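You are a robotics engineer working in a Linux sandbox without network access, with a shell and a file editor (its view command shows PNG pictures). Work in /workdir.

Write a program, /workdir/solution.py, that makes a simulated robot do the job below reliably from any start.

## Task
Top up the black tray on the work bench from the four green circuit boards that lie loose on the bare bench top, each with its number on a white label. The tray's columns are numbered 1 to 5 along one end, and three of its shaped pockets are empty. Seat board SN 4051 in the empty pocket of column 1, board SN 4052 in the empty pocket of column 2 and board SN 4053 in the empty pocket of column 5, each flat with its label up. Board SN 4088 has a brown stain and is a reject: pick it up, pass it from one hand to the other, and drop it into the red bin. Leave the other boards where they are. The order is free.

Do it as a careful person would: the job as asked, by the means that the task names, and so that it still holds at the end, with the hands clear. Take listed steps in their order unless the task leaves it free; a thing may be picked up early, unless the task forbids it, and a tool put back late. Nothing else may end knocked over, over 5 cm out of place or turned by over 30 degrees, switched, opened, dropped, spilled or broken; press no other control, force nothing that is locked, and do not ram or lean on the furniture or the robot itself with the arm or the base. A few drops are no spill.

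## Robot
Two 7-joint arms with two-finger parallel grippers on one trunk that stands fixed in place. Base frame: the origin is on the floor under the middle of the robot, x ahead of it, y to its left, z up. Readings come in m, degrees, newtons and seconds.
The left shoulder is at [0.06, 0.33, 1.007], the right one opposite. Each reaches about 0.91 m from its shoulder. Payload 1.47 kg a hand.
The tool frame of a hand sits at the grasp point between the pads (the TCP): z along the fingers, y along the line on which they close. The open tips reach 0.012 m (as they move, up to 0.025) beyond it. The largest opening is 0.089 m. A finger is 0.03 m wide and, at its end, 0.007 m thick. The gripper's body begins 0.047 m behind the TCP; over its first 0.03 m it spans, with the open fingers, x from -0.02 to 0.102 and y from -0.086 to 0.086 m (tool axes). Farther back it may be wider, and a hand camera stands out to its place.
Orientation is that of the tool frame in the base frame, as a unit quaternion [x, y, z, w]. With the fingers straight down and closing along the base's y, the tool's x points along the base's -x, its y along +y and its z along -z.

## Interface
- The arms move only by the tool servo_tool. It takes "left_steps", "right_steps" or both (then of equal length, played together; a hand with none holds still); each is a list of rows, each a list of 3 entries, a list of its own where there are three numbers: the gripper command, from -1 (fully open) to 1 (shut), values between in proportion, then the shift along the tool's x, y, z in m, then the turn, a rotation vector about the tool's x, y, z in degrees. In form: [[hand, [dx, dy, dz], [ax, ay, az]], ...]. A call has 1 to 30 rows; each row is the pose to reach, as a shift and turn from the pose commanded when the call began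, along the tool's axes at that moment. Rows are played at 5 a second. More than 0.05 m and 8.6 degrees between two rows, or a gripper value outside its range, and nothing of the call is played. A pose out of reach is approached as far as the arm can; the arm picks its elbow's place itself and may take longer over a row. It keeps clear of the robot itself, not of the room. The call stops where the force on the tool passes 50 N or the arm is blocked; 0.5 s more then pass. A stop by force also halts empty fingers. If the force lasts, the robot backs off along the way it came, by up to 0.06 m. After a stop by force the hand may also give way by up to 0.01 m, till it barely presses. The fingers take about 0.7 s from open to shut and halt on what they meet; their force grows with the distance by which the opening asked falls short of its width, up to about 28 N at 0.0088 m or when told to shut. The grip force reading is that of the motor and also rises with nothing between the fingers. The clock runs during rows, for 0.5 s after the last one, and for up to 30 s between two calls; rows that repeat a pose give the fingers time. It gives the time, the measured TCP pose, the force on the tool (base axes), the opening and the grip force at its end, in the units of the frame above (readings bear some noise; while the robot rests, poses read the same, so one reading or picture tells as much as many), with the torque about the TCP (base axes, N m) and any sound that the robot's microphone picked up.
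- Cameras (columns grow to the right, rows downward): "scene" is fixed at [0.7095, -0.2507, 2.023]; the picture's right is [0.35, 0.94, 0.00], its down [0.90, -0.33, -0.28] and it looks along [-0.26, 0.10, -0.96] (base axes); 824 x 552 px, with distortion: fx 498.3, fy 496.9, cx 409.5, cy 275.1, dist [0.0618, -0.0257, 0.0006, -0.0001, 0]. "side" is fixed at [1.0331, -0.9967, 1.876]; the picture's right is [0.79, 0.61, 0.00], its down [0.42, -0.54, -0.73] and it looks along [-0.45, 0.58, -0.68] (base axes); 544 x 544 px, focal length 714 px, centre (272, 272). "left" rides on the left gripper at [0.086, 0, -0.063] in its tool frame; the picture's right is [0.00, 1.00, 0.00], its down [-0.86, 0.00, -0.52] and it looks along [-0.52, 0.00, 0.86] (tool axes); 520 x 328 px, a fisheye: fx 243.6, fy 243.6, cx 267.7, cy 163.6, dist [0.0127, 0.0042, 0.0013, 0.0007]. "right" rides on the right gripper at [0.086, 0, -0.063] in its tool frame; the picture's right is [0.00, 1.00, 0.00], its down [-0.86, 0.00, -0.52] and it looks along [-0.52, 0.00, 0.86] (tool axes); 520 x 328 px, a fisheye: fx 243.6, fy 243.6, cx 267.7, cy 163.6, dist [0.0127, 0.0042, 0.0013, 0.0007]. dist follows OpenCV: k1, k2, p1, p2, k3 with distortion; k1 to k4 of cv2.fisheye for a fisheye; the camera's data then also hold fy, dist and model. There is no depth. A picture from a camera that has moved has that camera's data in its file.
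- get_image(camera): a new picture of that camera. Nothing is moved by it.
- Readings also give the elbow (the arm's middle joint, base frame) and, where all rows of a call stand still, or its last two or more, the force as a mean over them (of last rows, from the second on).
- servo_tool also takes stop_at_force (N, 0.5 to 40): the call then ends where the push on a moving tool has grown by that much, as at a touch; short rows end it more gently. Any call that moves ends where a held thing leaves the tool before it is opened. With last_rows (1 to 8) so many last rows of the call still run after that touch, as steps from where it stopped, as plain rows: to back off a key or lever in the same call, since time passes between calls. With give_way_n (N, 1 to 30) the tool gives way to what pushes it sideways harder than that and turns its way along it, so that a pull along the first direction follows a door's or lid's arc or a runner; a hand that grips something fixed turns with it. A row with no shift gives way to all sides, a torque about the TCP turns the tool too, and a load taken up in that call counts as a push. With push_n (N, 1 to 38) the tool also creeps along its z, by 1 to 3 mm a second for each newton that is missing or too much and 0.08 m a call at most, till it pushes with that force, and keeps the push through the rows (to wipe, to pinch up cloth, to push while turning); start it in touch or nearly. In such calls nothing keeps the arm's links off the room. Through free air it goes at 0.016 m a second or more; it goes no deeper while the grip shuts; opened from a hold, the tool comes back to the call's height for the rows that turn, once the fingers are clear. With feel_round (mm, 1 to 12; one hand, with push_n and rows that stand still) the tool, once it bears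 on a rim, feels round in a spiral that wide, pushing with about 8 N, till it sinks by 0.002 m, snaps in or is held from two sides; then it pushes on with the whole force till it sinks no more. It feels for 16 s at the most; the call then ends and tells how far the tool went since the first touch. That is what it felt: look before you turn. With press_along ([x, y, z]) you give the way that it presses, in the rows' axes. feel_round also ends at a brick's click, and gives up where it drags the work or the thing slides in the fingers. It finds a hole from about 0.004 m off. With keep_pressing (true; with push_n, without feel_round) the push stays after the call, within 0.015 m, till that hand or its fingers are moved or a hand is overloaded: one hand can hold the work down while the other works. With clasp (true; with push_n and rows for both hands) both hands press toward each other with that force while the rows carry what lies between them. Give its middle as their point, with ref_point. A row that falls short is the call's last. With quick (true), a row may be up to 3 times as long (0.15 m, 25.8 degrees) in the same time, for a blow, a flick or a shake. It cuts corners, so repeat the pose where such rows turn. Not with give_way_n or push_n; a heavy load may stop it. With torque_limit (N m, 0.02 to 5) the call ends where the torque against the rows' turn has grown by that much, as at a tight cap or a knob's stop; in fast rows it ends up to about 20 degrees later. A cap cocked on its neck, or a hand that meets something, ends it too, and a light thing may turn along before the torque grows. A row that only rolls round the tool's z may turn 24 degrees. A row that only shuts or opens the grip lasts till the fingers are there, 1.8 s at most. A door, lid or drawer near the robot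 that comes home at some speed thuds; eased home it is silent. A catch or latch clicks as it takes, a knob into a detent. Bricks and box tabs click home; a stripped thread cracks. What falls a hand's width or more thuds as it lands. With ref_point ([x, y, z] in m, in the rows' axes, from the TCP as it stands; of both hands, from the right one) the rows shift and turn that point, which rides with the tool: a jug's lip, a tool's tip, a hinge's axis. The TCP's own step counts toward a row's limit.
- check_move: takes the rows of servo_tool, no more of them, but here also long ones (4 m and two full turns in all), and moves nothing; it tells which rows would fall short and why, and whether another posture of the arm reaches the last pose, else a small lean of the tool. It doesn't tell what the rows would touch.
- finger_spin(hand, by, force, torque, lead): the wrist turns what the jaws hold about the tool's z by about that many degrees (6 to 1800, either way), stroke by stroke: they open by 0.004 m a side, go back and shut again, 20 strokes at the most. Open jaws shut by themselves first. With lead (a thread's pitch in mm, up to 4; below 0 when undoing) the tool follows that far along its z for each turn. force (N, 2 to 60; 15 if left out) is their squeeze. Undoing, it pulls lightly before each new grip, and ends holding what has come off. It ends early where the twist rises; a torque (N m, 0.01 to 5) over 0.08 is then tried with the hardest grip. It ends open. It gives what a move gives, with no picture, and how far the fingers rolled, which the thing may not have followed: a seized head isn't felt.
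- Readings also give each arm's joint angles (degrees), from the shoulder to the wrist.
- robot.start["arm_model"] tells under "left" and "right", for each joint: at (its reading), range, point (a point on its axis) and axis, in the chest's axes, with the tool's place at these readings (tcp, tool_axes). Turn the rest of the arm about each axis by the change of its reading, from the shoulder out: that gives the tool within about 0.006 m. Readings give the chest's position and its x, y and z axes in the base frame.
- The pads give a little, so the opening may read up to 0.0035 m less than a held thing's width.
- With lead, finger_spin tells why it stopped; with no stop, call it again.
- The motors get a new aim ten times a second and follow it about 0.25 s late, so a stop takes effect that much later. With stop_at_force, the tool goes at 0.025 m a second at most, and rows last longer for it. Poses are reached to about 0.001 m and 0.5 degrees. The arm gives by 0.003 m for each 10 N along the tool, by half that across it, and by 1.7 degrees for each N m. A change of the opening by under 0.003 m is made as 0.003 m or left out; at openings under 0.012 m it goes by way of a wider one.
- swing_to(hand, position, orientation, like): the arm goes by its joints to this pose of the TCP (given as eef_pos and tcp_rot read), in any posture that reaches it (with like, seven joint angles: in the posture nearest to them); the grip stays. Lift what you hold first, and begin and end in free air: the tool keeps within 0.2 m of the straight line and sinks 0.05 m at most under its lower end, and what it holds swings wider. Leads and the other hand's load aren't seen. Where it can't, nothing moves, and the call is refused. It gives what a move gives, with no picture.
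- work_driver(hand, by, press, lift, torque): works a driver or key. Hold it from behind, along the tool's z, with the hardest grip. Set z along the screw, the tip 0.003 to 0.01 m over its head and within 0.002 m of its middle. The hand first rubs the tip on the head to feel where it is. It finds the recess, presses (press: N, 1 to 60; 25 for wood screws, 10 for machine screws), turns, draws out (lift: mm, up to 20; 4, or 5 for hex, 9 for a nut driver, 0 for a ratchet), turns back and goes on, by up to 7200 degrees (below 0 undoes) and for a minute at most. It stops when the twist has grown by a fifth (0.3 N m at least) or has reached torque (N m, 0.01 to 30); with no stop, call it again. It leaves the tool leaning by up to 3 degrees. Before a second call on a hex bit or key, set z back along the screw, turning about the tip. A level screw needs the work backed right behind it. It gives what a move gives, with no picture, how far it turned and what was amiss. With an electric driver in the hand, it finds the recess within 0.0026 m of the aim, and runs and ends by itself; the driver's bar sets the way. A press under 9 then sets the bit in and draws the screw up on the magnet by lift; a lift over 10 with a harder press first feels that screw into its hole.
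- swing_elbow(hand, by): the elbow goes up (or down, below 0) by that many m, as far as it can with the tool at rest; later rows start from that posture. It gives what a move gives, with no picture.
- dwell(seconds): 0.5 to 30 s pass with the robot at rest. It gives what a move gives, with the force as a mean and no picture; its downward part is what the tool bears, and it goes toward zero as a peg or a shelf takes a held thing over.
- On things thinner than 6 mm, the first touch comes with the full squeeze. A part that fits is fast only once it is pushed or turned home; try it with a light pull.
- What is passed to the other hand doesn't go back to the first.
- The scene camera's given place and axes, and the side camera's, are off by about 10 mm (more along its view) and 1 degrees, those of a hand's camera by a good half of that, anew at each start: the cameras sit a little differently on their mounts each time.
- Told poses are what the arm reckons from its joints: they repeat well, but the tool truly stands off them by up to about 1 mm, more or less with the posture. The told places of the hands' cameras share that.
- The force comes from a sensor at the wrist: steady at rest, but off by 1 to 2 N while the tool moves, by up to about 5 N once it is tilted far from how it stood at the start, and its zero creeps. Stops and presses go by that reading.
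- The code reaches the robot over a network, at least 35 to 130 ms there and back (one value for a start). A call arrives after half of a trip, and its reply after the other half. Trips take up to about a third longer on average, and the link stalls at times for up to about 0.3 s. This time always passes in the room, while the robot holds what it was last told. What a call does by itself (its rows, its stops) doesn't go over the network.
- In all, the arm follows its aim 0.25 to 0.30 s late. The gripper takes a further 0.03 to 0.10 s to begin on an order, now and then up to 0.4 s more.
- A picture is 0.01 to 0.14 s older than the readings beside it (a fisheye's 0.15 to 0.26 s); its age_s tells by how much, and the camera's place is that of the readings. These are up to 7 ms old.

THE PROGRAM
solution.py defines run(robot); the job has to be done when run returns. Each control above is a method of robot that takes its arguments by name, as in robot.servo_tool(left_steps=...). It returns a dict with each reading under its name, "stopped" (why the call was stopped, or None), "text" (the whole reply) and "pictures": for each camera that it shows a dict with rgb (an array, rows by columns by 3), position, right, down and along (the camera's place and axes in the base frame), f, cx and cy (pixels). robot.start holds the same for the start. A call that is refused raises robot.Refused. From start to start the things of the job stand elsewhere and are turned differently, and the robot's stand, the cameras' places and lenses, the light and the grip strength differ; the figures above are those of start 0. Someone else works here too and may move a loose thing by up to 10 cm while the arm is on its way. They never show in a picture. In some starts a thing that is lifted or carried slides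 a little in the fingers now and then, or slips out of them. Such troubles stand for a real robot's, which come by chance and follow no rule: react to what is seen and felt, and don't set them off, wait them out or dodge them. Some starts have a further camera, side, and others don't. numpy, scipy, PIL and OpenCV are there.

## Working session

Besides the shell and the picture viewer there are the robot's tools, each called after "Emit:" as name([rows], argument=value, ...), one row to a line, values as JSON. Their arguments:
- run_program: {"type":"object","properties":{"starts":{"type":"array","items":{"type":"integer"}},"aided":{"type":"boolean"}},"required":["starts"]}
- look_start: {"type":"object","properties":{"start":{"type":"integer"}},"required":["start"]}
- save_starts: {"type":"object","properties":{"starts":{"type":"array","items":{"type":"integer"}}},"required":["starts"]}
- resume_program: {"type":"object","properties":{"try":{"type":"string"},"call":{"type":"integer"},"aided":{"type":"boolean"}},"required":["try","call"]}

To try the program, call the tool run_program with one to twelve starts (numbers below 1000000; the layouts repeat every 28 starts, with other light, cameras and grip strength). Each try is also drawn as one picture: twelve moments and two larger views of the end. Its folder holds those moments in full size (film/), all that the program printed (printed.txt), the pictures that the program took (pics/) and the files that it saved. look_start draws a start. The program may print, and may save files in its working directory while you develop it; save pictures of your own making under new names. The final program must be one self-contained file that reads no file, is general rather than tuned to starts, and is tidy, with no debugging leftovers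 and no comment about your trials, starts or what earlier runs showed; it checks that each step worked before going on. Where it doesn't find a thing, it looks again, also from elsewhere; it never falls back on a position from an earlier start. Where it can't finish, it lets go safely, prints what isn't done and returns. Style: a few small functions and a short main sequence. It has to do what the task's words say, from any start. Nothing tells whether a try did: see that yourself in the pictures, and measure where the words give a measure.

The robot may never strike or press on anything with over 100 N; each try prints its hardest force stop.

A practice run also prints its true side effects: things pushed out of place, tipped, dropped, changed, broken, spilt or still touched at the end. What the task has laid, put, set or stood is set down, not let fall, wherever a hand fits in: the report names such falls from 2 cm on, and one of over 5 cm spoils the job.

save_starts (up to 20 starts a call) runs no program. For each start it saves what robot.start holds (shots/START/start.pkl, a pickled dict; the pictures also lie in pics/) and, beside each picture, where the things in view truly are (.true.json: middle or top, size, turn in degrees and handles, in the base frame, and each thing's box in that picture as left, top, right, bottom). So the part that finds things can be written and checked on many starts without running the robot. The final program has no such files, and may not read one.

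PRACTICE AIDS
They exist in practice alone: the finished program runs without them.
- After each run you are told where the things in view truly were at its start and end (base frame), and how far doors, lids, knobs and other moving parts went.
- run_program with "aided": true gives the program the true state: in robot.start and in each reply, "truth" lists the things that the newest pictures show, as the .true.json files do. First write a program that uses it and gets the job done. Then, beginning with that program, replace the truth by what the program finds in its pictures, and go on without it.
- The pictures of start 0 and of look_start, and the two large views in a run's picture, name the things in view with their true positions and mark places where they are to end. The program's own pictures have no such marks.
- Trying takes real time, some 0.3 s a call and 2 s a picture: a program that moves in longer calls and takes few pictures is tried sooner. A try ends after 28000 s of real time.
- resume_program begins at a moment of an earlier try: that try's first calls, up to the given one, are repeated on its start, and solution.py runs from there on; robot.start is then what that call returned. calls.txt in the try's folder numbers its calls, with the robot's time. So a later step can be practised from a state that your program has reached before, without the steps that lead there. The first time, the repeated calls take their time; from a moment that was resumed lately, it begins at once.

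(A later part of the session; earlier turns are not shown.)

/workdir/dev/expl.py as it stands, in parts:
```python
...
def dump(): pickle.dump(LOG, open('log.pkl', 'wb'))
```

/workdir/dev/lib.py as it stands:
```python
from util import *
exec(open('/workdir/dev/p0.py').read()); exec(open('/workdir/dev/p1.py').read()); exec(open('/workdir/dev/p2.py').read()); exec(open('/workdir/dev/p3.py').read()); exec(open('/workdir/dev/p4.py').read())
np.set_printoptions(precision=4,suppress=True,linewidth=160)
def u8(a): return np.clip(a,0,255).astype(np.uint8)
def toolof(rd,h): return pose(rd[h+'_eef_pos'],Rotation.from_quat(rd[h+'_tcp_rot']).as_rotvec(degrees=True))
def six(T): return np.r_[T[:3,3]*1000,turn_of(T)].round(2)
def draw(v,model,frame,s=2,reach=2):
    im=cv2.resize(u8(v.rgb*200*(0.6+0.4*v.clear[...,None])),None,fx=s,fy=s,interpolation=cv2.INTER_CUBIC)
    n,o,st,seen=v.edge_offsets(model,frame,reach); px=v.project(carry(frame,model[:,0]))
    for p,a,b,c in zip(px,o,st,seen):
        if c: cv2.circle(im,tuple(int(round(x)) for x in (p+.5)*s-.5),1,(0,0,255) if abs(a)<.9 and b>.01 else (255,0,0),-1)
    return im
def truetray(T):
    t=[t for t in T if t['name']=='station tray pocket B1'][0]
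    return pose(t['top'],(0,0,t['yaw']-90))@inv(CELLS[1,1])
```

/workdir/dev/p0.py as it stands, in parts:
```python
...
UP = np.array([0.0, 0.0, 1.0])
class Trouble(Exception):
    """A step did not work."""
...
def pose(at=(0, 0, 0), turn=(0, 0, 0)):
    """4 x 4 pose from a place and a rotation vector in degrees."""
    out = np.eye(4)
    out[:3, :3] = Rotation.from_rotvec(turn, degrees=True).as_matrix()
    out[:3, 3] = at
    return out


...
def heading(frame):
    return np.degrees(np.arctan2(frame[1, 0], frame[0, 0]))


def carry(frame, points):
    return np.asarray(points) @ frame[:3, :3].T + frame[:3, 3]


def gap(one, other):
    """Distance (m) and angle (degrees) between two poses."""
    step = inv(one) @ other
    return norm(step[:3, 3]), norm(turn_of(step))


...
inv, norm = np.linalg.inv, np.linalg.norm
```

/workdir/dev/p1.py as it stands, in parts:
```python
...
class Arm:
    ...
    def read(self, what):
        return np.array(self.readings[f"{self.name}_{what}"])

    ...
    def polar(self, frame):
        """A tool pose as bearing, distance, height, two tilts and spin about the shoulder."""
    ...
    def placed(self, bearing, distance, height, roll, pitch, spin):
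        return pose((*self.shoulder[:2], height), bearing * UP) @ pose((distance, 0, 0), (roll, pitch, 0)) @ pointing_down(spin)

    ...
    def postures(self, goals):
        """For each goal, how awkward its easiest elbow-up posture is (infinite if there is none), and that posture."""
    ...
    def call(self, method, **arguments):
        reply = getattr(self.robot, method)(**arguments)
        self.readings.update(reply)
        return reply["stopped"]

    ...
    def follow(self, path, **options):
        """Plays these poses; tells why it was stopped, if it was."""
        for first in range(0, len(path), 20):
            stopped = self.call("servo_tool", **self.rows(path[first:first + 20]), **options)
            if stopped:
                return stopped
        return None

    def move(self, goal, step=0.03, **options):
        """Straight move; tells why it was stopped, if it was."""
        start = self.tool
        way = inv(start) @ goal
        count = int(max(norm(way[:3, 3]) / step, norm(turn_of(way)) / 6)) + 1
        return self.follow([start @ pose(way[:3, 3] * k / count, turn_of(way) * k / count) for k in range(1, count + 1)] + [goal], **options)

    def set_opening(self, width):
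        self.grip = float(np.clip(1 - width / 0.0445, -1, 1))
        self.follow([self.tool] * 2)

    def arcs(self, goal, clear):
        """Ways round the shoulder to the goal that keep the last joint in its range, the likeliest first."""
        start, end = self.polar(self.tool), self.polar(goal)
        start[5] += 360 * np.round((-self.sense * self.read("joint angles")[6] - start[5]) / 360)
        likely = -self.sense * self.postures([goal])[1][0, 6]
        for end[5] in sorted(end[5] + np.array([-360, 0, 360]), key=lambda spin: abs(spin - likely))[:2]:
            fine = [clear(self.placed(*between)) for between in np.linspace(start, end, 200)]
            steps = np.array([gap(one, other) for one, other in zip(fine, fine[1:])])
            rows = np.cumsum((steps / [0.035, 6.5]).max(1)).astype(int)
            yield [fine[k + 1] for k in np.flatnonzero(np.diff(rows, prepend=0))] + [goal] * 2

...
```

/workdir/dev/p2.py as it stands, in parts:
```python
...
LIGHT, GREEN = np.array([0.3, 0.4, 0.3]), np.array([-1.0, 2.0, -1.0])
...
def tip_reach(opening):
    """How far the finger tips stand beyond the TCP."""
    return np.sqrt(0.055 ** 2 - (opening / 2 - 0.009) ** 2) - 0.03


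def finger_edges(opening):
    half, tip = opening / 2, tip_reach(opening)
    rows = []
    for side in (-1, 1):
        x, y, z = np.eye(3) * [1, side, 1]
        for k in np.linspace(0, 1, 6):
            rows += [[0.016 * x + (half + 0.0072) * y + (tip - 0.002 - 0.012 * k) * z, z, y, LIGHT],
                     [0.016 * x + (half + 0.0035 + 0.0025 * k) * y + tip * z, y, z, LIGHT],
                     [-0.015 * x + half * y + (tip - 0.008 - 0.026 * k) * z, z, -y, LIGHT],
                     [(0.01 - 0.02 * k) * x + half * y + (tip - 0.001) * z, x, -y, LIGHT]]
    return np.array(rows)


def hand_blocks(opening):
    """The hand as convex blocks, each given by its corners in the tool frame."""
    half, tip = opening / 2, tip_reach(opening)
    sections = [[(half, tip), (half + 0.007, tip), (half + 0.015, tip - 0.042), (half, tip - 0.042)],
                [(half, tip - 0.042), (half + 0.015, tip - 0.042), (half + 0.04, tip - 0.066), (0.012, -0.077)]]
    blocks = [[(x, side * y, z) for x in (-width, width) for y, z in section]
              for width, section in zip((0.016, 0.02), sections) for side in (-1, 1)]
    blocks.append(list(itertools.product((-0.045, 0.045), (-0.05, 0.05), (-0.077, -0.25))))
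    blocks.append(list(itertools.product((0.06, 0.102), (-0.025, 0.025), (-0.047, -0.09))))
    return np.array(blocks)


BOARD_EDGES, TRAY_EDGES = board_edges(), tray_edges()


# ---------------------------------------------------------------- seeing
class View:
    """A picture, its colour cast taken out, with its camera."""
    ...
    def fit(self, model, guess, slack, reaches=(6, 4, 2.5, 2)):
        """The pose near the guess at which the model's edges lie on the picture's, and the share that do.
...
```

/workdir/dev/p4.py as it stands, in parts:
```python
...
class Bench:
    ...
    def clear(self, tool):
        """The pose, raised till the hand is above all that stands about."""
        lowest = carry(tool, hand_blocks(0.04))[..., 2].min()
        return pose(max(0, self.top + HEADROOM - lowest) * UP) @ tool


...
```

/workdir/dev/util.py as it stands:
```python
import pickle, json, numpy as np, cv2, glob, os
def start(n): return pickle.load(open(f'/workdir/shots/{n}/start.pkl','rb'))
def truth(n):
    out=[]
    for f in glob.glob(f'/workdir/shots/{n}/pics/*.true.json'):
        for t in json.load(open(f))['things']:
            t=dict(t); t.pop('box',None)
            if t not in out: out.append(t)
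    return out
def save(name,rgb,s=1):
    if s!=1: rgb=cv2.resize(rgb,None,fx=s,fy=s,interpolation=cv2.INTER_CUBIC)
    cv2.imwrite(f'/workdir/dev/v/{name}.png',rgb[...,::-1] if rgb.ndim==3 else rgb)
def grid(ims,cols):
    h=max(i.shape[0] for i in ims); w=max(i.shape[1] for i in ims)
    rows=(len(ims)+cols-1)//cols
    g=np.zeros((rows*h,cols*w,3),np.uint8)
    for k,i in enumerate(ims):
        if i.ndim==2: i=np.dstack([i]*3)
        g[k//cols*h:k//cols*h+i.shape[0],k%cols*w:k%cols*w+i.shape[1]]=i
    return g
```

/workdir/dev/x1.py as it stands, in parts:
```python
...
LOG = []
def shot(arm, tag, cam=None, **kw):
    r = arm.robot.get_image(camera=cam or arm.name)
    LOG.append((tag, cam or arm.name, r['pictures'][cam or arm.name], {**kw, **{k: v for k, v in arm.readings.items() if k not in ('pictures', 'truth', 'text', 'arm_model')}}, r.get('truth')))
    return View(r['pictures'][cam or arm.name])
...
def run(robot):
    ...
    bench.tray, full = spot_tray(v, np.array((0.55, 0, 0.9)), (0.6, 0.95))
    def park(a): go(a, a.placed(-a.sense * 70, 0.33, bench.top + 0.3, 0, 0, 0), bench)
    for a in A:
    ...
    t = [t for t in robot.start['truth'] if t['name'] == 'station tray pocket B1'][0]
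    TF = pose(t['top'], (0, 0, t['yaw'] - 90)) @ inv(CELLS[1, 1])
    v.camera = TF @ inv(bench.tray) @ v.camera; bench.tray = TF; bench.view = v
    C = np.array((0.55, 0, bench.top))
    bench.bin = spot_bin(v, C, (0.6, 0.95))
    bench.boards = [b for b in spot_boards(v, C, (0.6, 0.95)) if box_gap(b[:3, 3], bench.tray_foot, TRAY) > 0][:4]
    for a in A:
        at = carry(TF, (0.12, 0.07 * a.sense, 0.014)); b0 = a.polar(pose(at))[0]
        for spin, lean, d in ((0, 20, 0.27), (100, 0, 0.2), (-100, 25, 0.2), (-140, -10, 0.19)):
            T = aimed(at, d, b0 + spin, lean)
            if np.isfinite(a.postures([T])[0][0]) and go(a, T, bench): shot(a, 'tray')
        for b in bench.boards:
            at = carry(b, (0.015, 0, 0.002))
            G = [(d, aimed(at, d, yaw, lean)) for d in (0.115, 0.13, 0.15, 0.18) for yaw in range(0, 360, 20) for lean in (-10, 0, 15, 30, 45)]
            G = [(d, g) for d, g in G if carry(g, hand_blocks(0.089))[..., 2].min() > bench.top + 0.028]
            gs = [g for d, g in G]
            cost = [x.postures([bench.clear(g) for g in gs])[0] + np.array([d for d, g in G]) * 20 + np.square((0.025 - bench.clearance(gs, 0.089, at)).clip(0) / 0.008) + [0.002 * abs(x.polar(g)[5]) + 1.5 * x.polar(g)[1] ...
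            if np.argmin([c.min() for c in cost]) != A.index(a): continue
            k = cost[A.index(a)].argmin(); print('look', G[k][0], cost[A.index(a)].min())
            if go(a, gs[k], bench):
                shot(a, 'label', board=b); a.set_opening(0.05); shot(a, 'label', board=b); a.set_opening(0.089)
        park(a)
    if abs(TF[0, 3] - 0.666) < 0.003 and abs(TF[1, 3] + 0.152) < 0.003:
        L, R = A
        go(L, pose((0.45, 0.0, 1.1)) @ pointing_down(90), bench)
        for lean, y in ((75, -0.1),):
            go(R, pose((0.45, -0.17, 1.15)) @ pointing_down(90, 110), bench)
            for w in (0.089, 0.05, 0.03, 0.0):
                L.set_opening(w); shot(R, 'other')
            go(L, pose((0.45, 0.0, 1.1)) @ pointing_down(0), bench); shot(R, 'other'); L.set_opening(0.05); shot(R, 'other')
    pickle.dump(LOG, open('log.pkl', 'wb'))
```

View /workdir/dev/v/g.png

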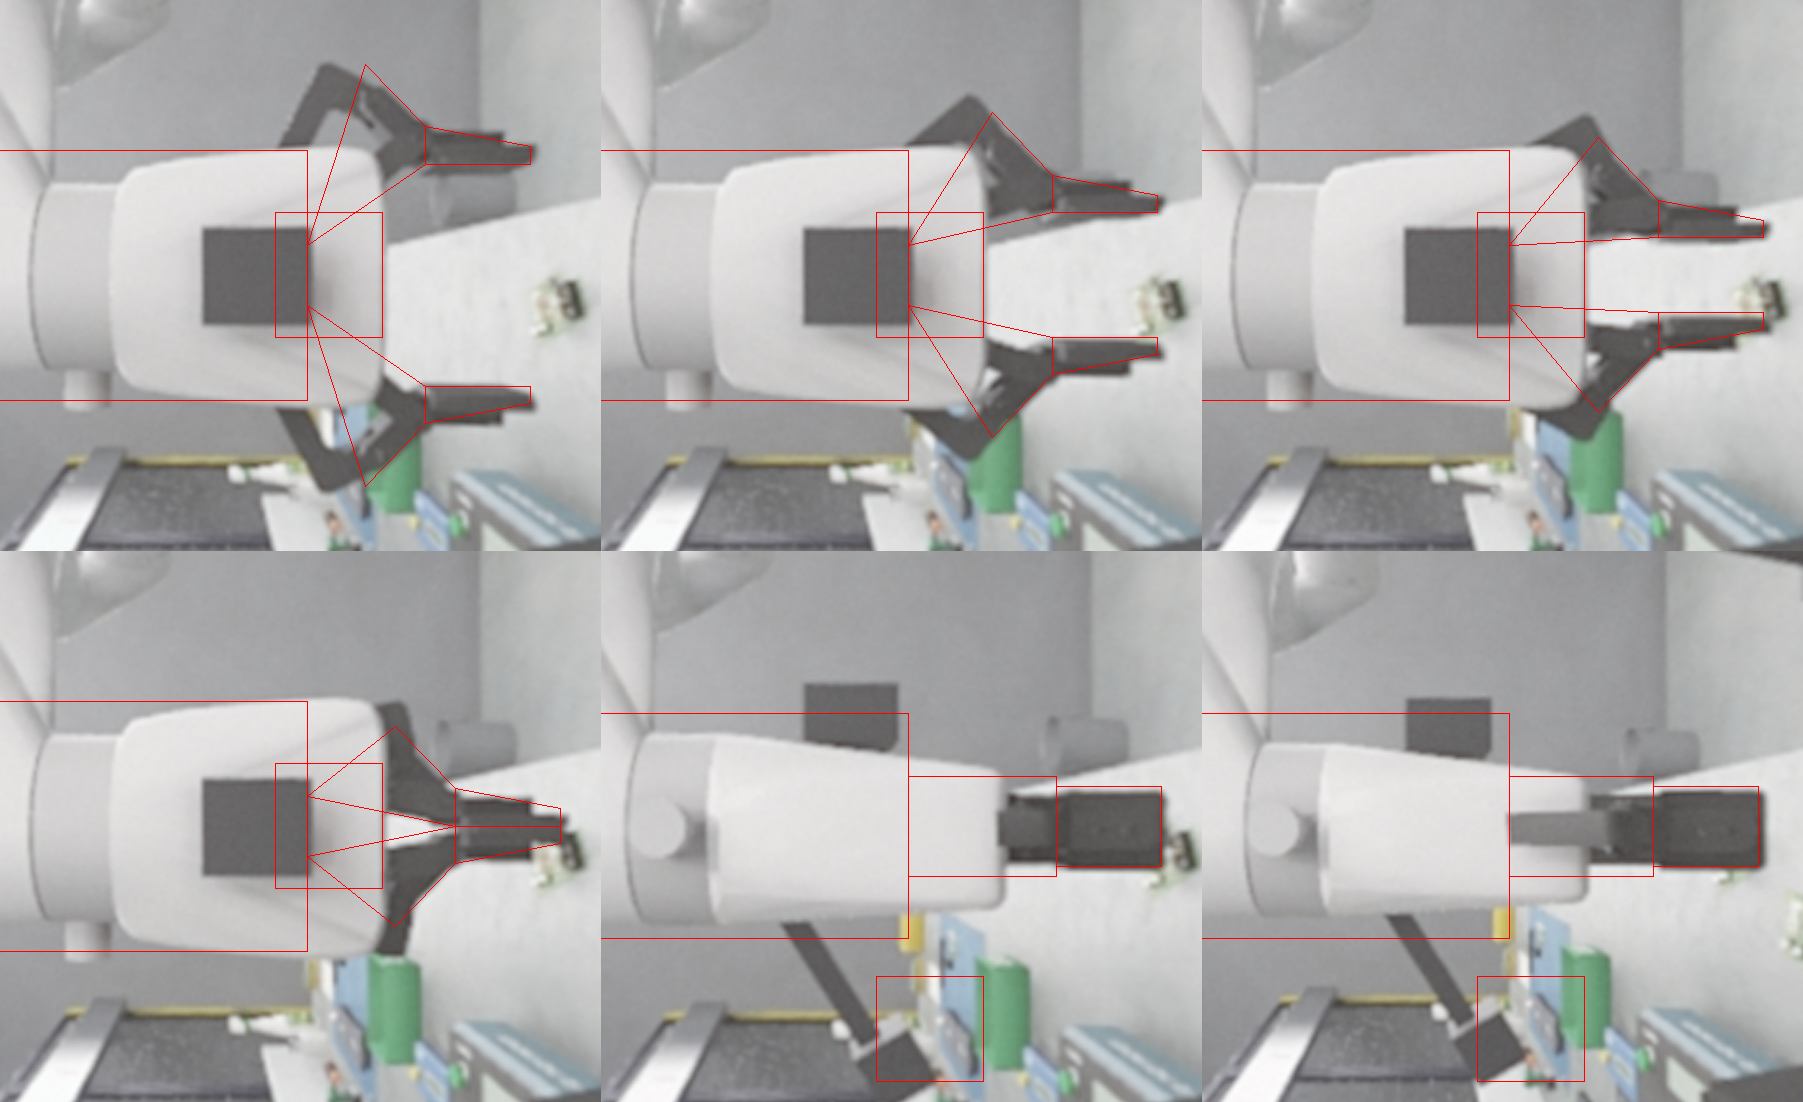

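```bash
cd /workdir/dev; python - <<'E'
s=open('p2.py').read()
a=s.index('def finger_edges'); b=s.index('BOARD_EDGES, TRAY_EDGES')
s=s[:a]+'''def finger_edges(opening):
    half, tip = opening / 2, tip_reach(opening)
    rows = []
    for side in (-1, 1):
        x, y, z = np.eye(3) * [1, side, 1]
        for k in np.linspace(0, 1, 6):
            rows += [[0.016 * x + (half + 0.0068) * y + (tip - 0.002 - 0.007 * k) * z, z, y, LIGHT],
                     [0.016 * x + (half + 0.0035 + 0.0025 * k) * y + tip * z, y, z, LIGHT],
                     [-0.0144 * x + (half + 0.0002) * y + (tip - 0.006 - 0.022 * k) * z, z, -y, LIGHT],
                     [(0.01 - 0.02 * k) * x + half * y + (tip + 0.00127) * z, x, -y, LIGHT]]
    return np.array(rows)


def hand_blocks(opening):
    """The hand as convex blocks, each given by its corners in the tool frame; the fingers come first."""
    half, tip = opening / 2, tip_reach(opening)
    root = [(half, tip - 0.042), (half + 0.015, tip - 0.042)]
    finger = root + [(half, tip), (half + 0.009, tip)]
    link = root + [(0.051 + 0.8 * half, tip - 0.066 - 0.35 * half), (0.012, -0.08)]
    blocks = [[(x, side * y, z) for x in (-width, width) for y, z in section]
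              for width, section in ((0.016, finger), (0.013, link)) for side in (-1, 1)]
    blocks.append([(x, y, z) for width, z in ((0.022, -0.047), (0.05, -0.22)) for x in (-width, width) for y in (-0.05, 0.05)])
    for x, z in (((-0.058, -0.03), (-0.08, -0.12)), ((0.07, 0.105), (-0.06, -0.1))):
        blocks.append(list(itertools.product(x, (-0.02, 0.02), z)))
    return np.array(blocks)


'''+s[b:]
open('p2.py','w').write(s)
E
cat > t_fing.py <<'E'
from lib import *
L=pickle.load(open('/workdir/runs/006_start0/log.pkl','rb')); M=pickle.load(open('/workdir/runs/006_start0/mount.pkl','rb'))
ims=[]
for k,(tag,cam,pic,rd,tr) in enumerate(L):
    if cam=='scene': continue
    v=View(pic); T=toolof(rd,cam); mod=finger_edges(rd[cam+'_opening'])
    F,sh=v.fit(mod,T,[6,6,6,.3,.3,.6],(20,12,6,3,2))
    m=inv(v.camera)@T@inv(F)@v.camera
    print(tag,cam,rd[cam+'_opening'],six(m),round(sh,2),'tip err',((carry(inv(T)@v.camera@M[cam]@inv(v.camera)@F,(0,0,.02))-(0,0,.02))*1e3).round(1))
    if tag=='label' and len(ims)<4 and (cam=='right' or len(ims)<2):
        v=View(pic,M[cam]); v.rgb=v.rgb.clip(0)**.6; ims.append(draw(v,mod,T,4)[740:1312,560:1660])
save('g',grid(ims,2))
E
python t_fing.py
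```

```text
park left 0.0888 [-1.29 -0.13  0.35 -0.    0.09 -0.3 ] 0.85 tip err [ 0.3  1.7 -3.5]
park right 0.0888 [ 5.11 -4.53 -2.08  0.   -0.06  0.22] 1.0 tip err [ 1.   0.1 -3.1]
tray left 0.0888 [ 0.56 -0.68  0.23 -0.    0.08 -0.15] 0.73 tip err [-0.2 -0.1 -3.7]
tray left 0.0888 [-1.09 -0.17 -4.22  0.   -0.08  0.24] 0.5 tip err [-2.1  2.1  0.4]
tray left 0.0888 [ 4.5  -1.98 -9.56 -0.   -0.07  0.18] 0.48 tip err [-6.4 -3.5  4. ]
label left 0.0888 [ 0.47 -0.21  0.05 -0.01  0.08 -0.18] 0.8 tip err [ 0.1  0.  -3.3]
label left 0.0499 [ 0.6  -0.27  0.3  -0.    0.09 -0.24] 0.9 tip err [ 0.2 -0.2 -3.6]
label left 0.0888 [ 0.53 -0.66 -0.18  0.    0.08 -0.14] 0.69 tip err [-0.4 -0.  -3.4]
label left 0.0499 [ 0.22 -0.82  0.15  0.    0.12 -0.27] 0.94 tip err [-0.4  0.1 -3.7]
label left 0.0888 [ 0.62 -0.25  0.37 -0.01  0.11 -0.27] 0.96 tip err [ 0.2 -0.3 -3.6]
label left 0.0499 [ 0.69 -0.45  0.49  0.    0.12 -0.27] 0.89 tip err [ 0.1 -0.3 -3.8]
tray right 0.0888 [ 3.82 -4.96 -2.98 -0.01 -0.07  0.25] 0.64 tip err [ 0.2  1.4 -2.5]
tray right 0.0888 [  1.64   4.5  -10.7    0.     0.06  -0.17] 0.24 tip err [4.3 3.1 9. ]
tray right 0.0888 [ 3.53 -3.39 -3.02  0.02  0.25 -0.82] 0.59 tip err [ 1.5  0.4 -1.7]
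tray right 0.0888 [  5.79  -0.39 -14.59   0.01   0.02  -0.09] 0.19 tip err [-2.  -0.9  9.8]
label right 0.0888 [ 3.67 -4.9  -2.03  0.   -0.09  0.23] 0.93 tip err [ 0.7  1.6 -3.3]
label right 0.0499 [ 3.55 -5.23 -2.28  0.   -0.06  0.18] 1.0 tip err [ 0.3  1.6 -3.3]
other right 0.0888 [  0.74  -6.09 -11.19   0.    -0.01   0.05] 0.42 tip err [-5.   4.3  3.9]
other right 0.0888 [-7.4  -0.18 18.71 -0.01  0.27 -0.98] 0.43 tip err [ 15.4  11.2 -18.6]
other right 0.0888 [  0.71  -6.06 -11.23   0.    -0.01   0.05] 0.42 tip err [-5.   4.3  4. ]
other right 0.0888 [  0.72  -6.08 -11.24   0.    -0.01   0.06] 0.42 tip err [-5.1  4.3  3.9]
other right 0.0888 [  0.69  -6.08 -11.22   0.    -0.01   0.05] 0.42 tip err [-5.1  4.3  3.9]
other right 0.0888 [  0.63  -6.09 -11.25   0.    -0.01   0.06] 0.42 tip err [-5.1  4.4  4. ]
```

View /workdir/dev/v/g.png

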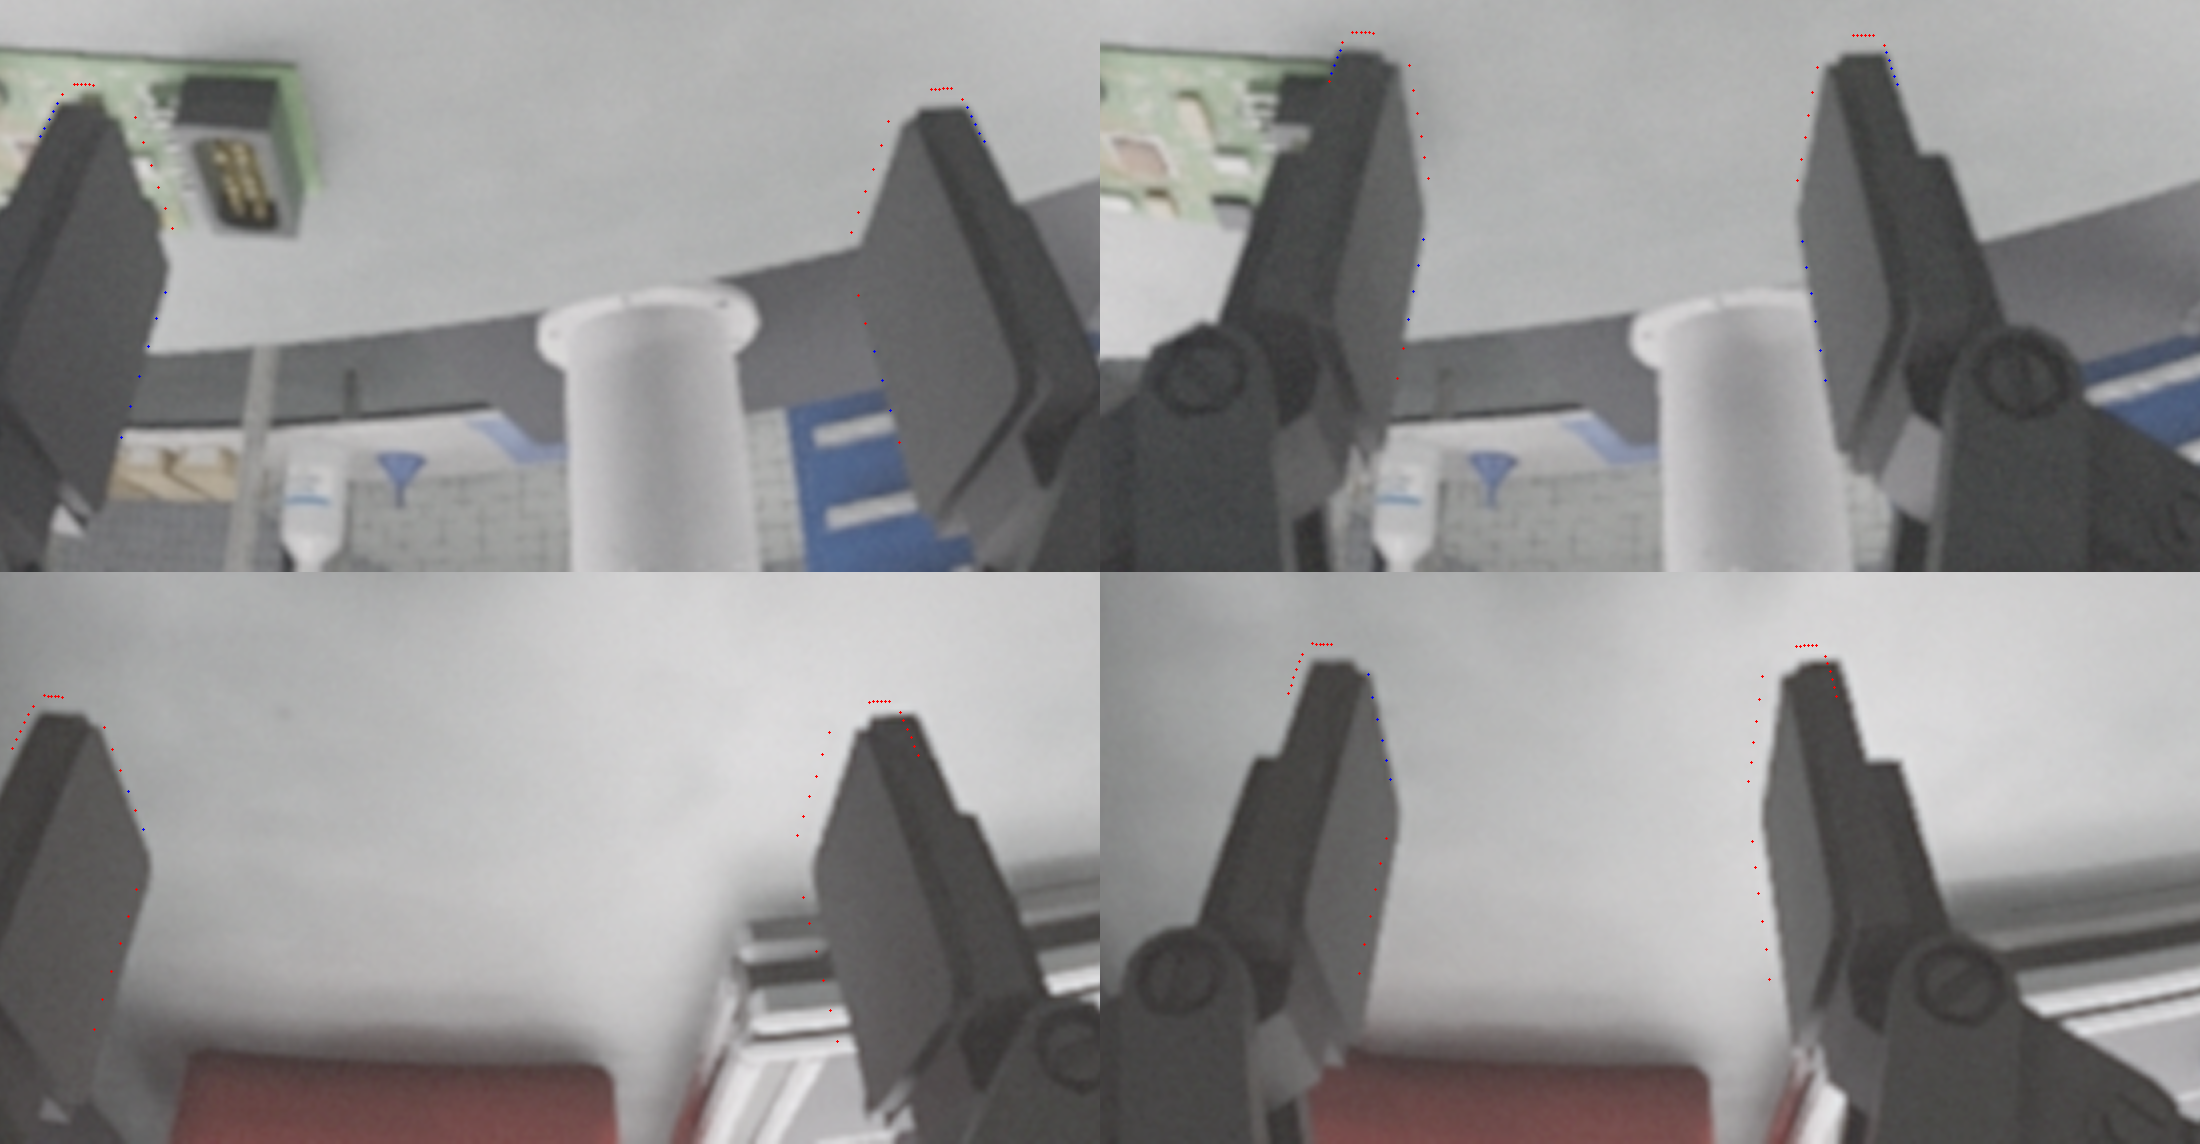

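```bash
cd /workdir/dev; python - <<'E'
s=open('p1.py').read()
a=s.index('    def arcs(')
s=s[:a]+'''    def arc(self, goal, clear):
        """A way round the shoulder to the goal that keeps the last joint in its range."""
        start, end = self.polar(self.tool), self.polar(goal)
        for place, last_joint in ((start, self.read("joint angles")[6]), (end, self.postures([goal])[1][0, 6])):
            place[5] -= 360 * np.round((place[5] + self.sense * last_joint) / 360)
        fine = [clear(self.placed(*between)) for between in np.linspace(start, end, 200)]
        rows = np.cumsum([np.max(np.divide(gap(one, other), (0.035, 6.5))) for one, other in zip(fine, fine[1:])])
        return [fine[k + 1] for k in np.flatnonzero(np.diff(rows.astype(int), prepend=0))] + [goal] * 2

    def glide(self, goal, clear):
        """Goes to the goal through free air; clear lifts a pose above all that stands about."""
        path = self.arc(goal, clear)
        for part in np.array_split(path, len(path) // 21 + 1):
            answer = self.robot.check_move(**self.rows(part))["text"]
            if "every row is in reach" not in answer:
                print('SWING', answer[:400])
                self.move(pose(0.07 * UP) @ self.tool)
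                self.call("swing_to", hand=self.name, position=(goal[:3, 3] + 0.07 * UP).tolist(), like=self.postures([goal])[1][0].tolist(),
                          orientation=Rotation.from_matrix(goal[:3, :3]).as_quat().tolist())
                self.move(goal)
                break
            self.follow(part)
        if np.any(np.array(gap(self.tool, goal)) > [0.01, 3]):
            raise Trouble(f"the {self.name} hand did not get there")
'''
open('p1.py','w').write(s)
s=open('x1.py').read()
s=s.replace("a.placed(-a.sense * 70, 0.33,","a.placed(heading(bench.tray @ pose(turn=180 * UP)) - a.sense * 90, 0.33,")
s=s[:s.index("    if abs(TF[0, 3]")]+"    pickle.dump(LOG, open('log.pkl', 'wb'))\n"
s=s.replace("a.set_opening(0.05); shot(a, 'label', board=b); a.set_opening(0.089)","a.move(pose(0.03 * UP) @ a.tool); shot(a, 'label', board=b)")
s=s.replace("((0, 20, 0.27), (100, 0, 0.2), (-100, 25, 0.2), (-140, -10, 0.19))","((0, 40, 0.22), (110, -10, 0.19), (-140, -10, 0.19), (-60, 0, 0.19))")
open('x1.py','w').write(s)
E
cat p0.py p1.py p2.py p3.py p4.py x1.py > ../solution.py; python -c "import ast;ast.parse(open('../solution.py').read())"
```

```text
(no output)
```

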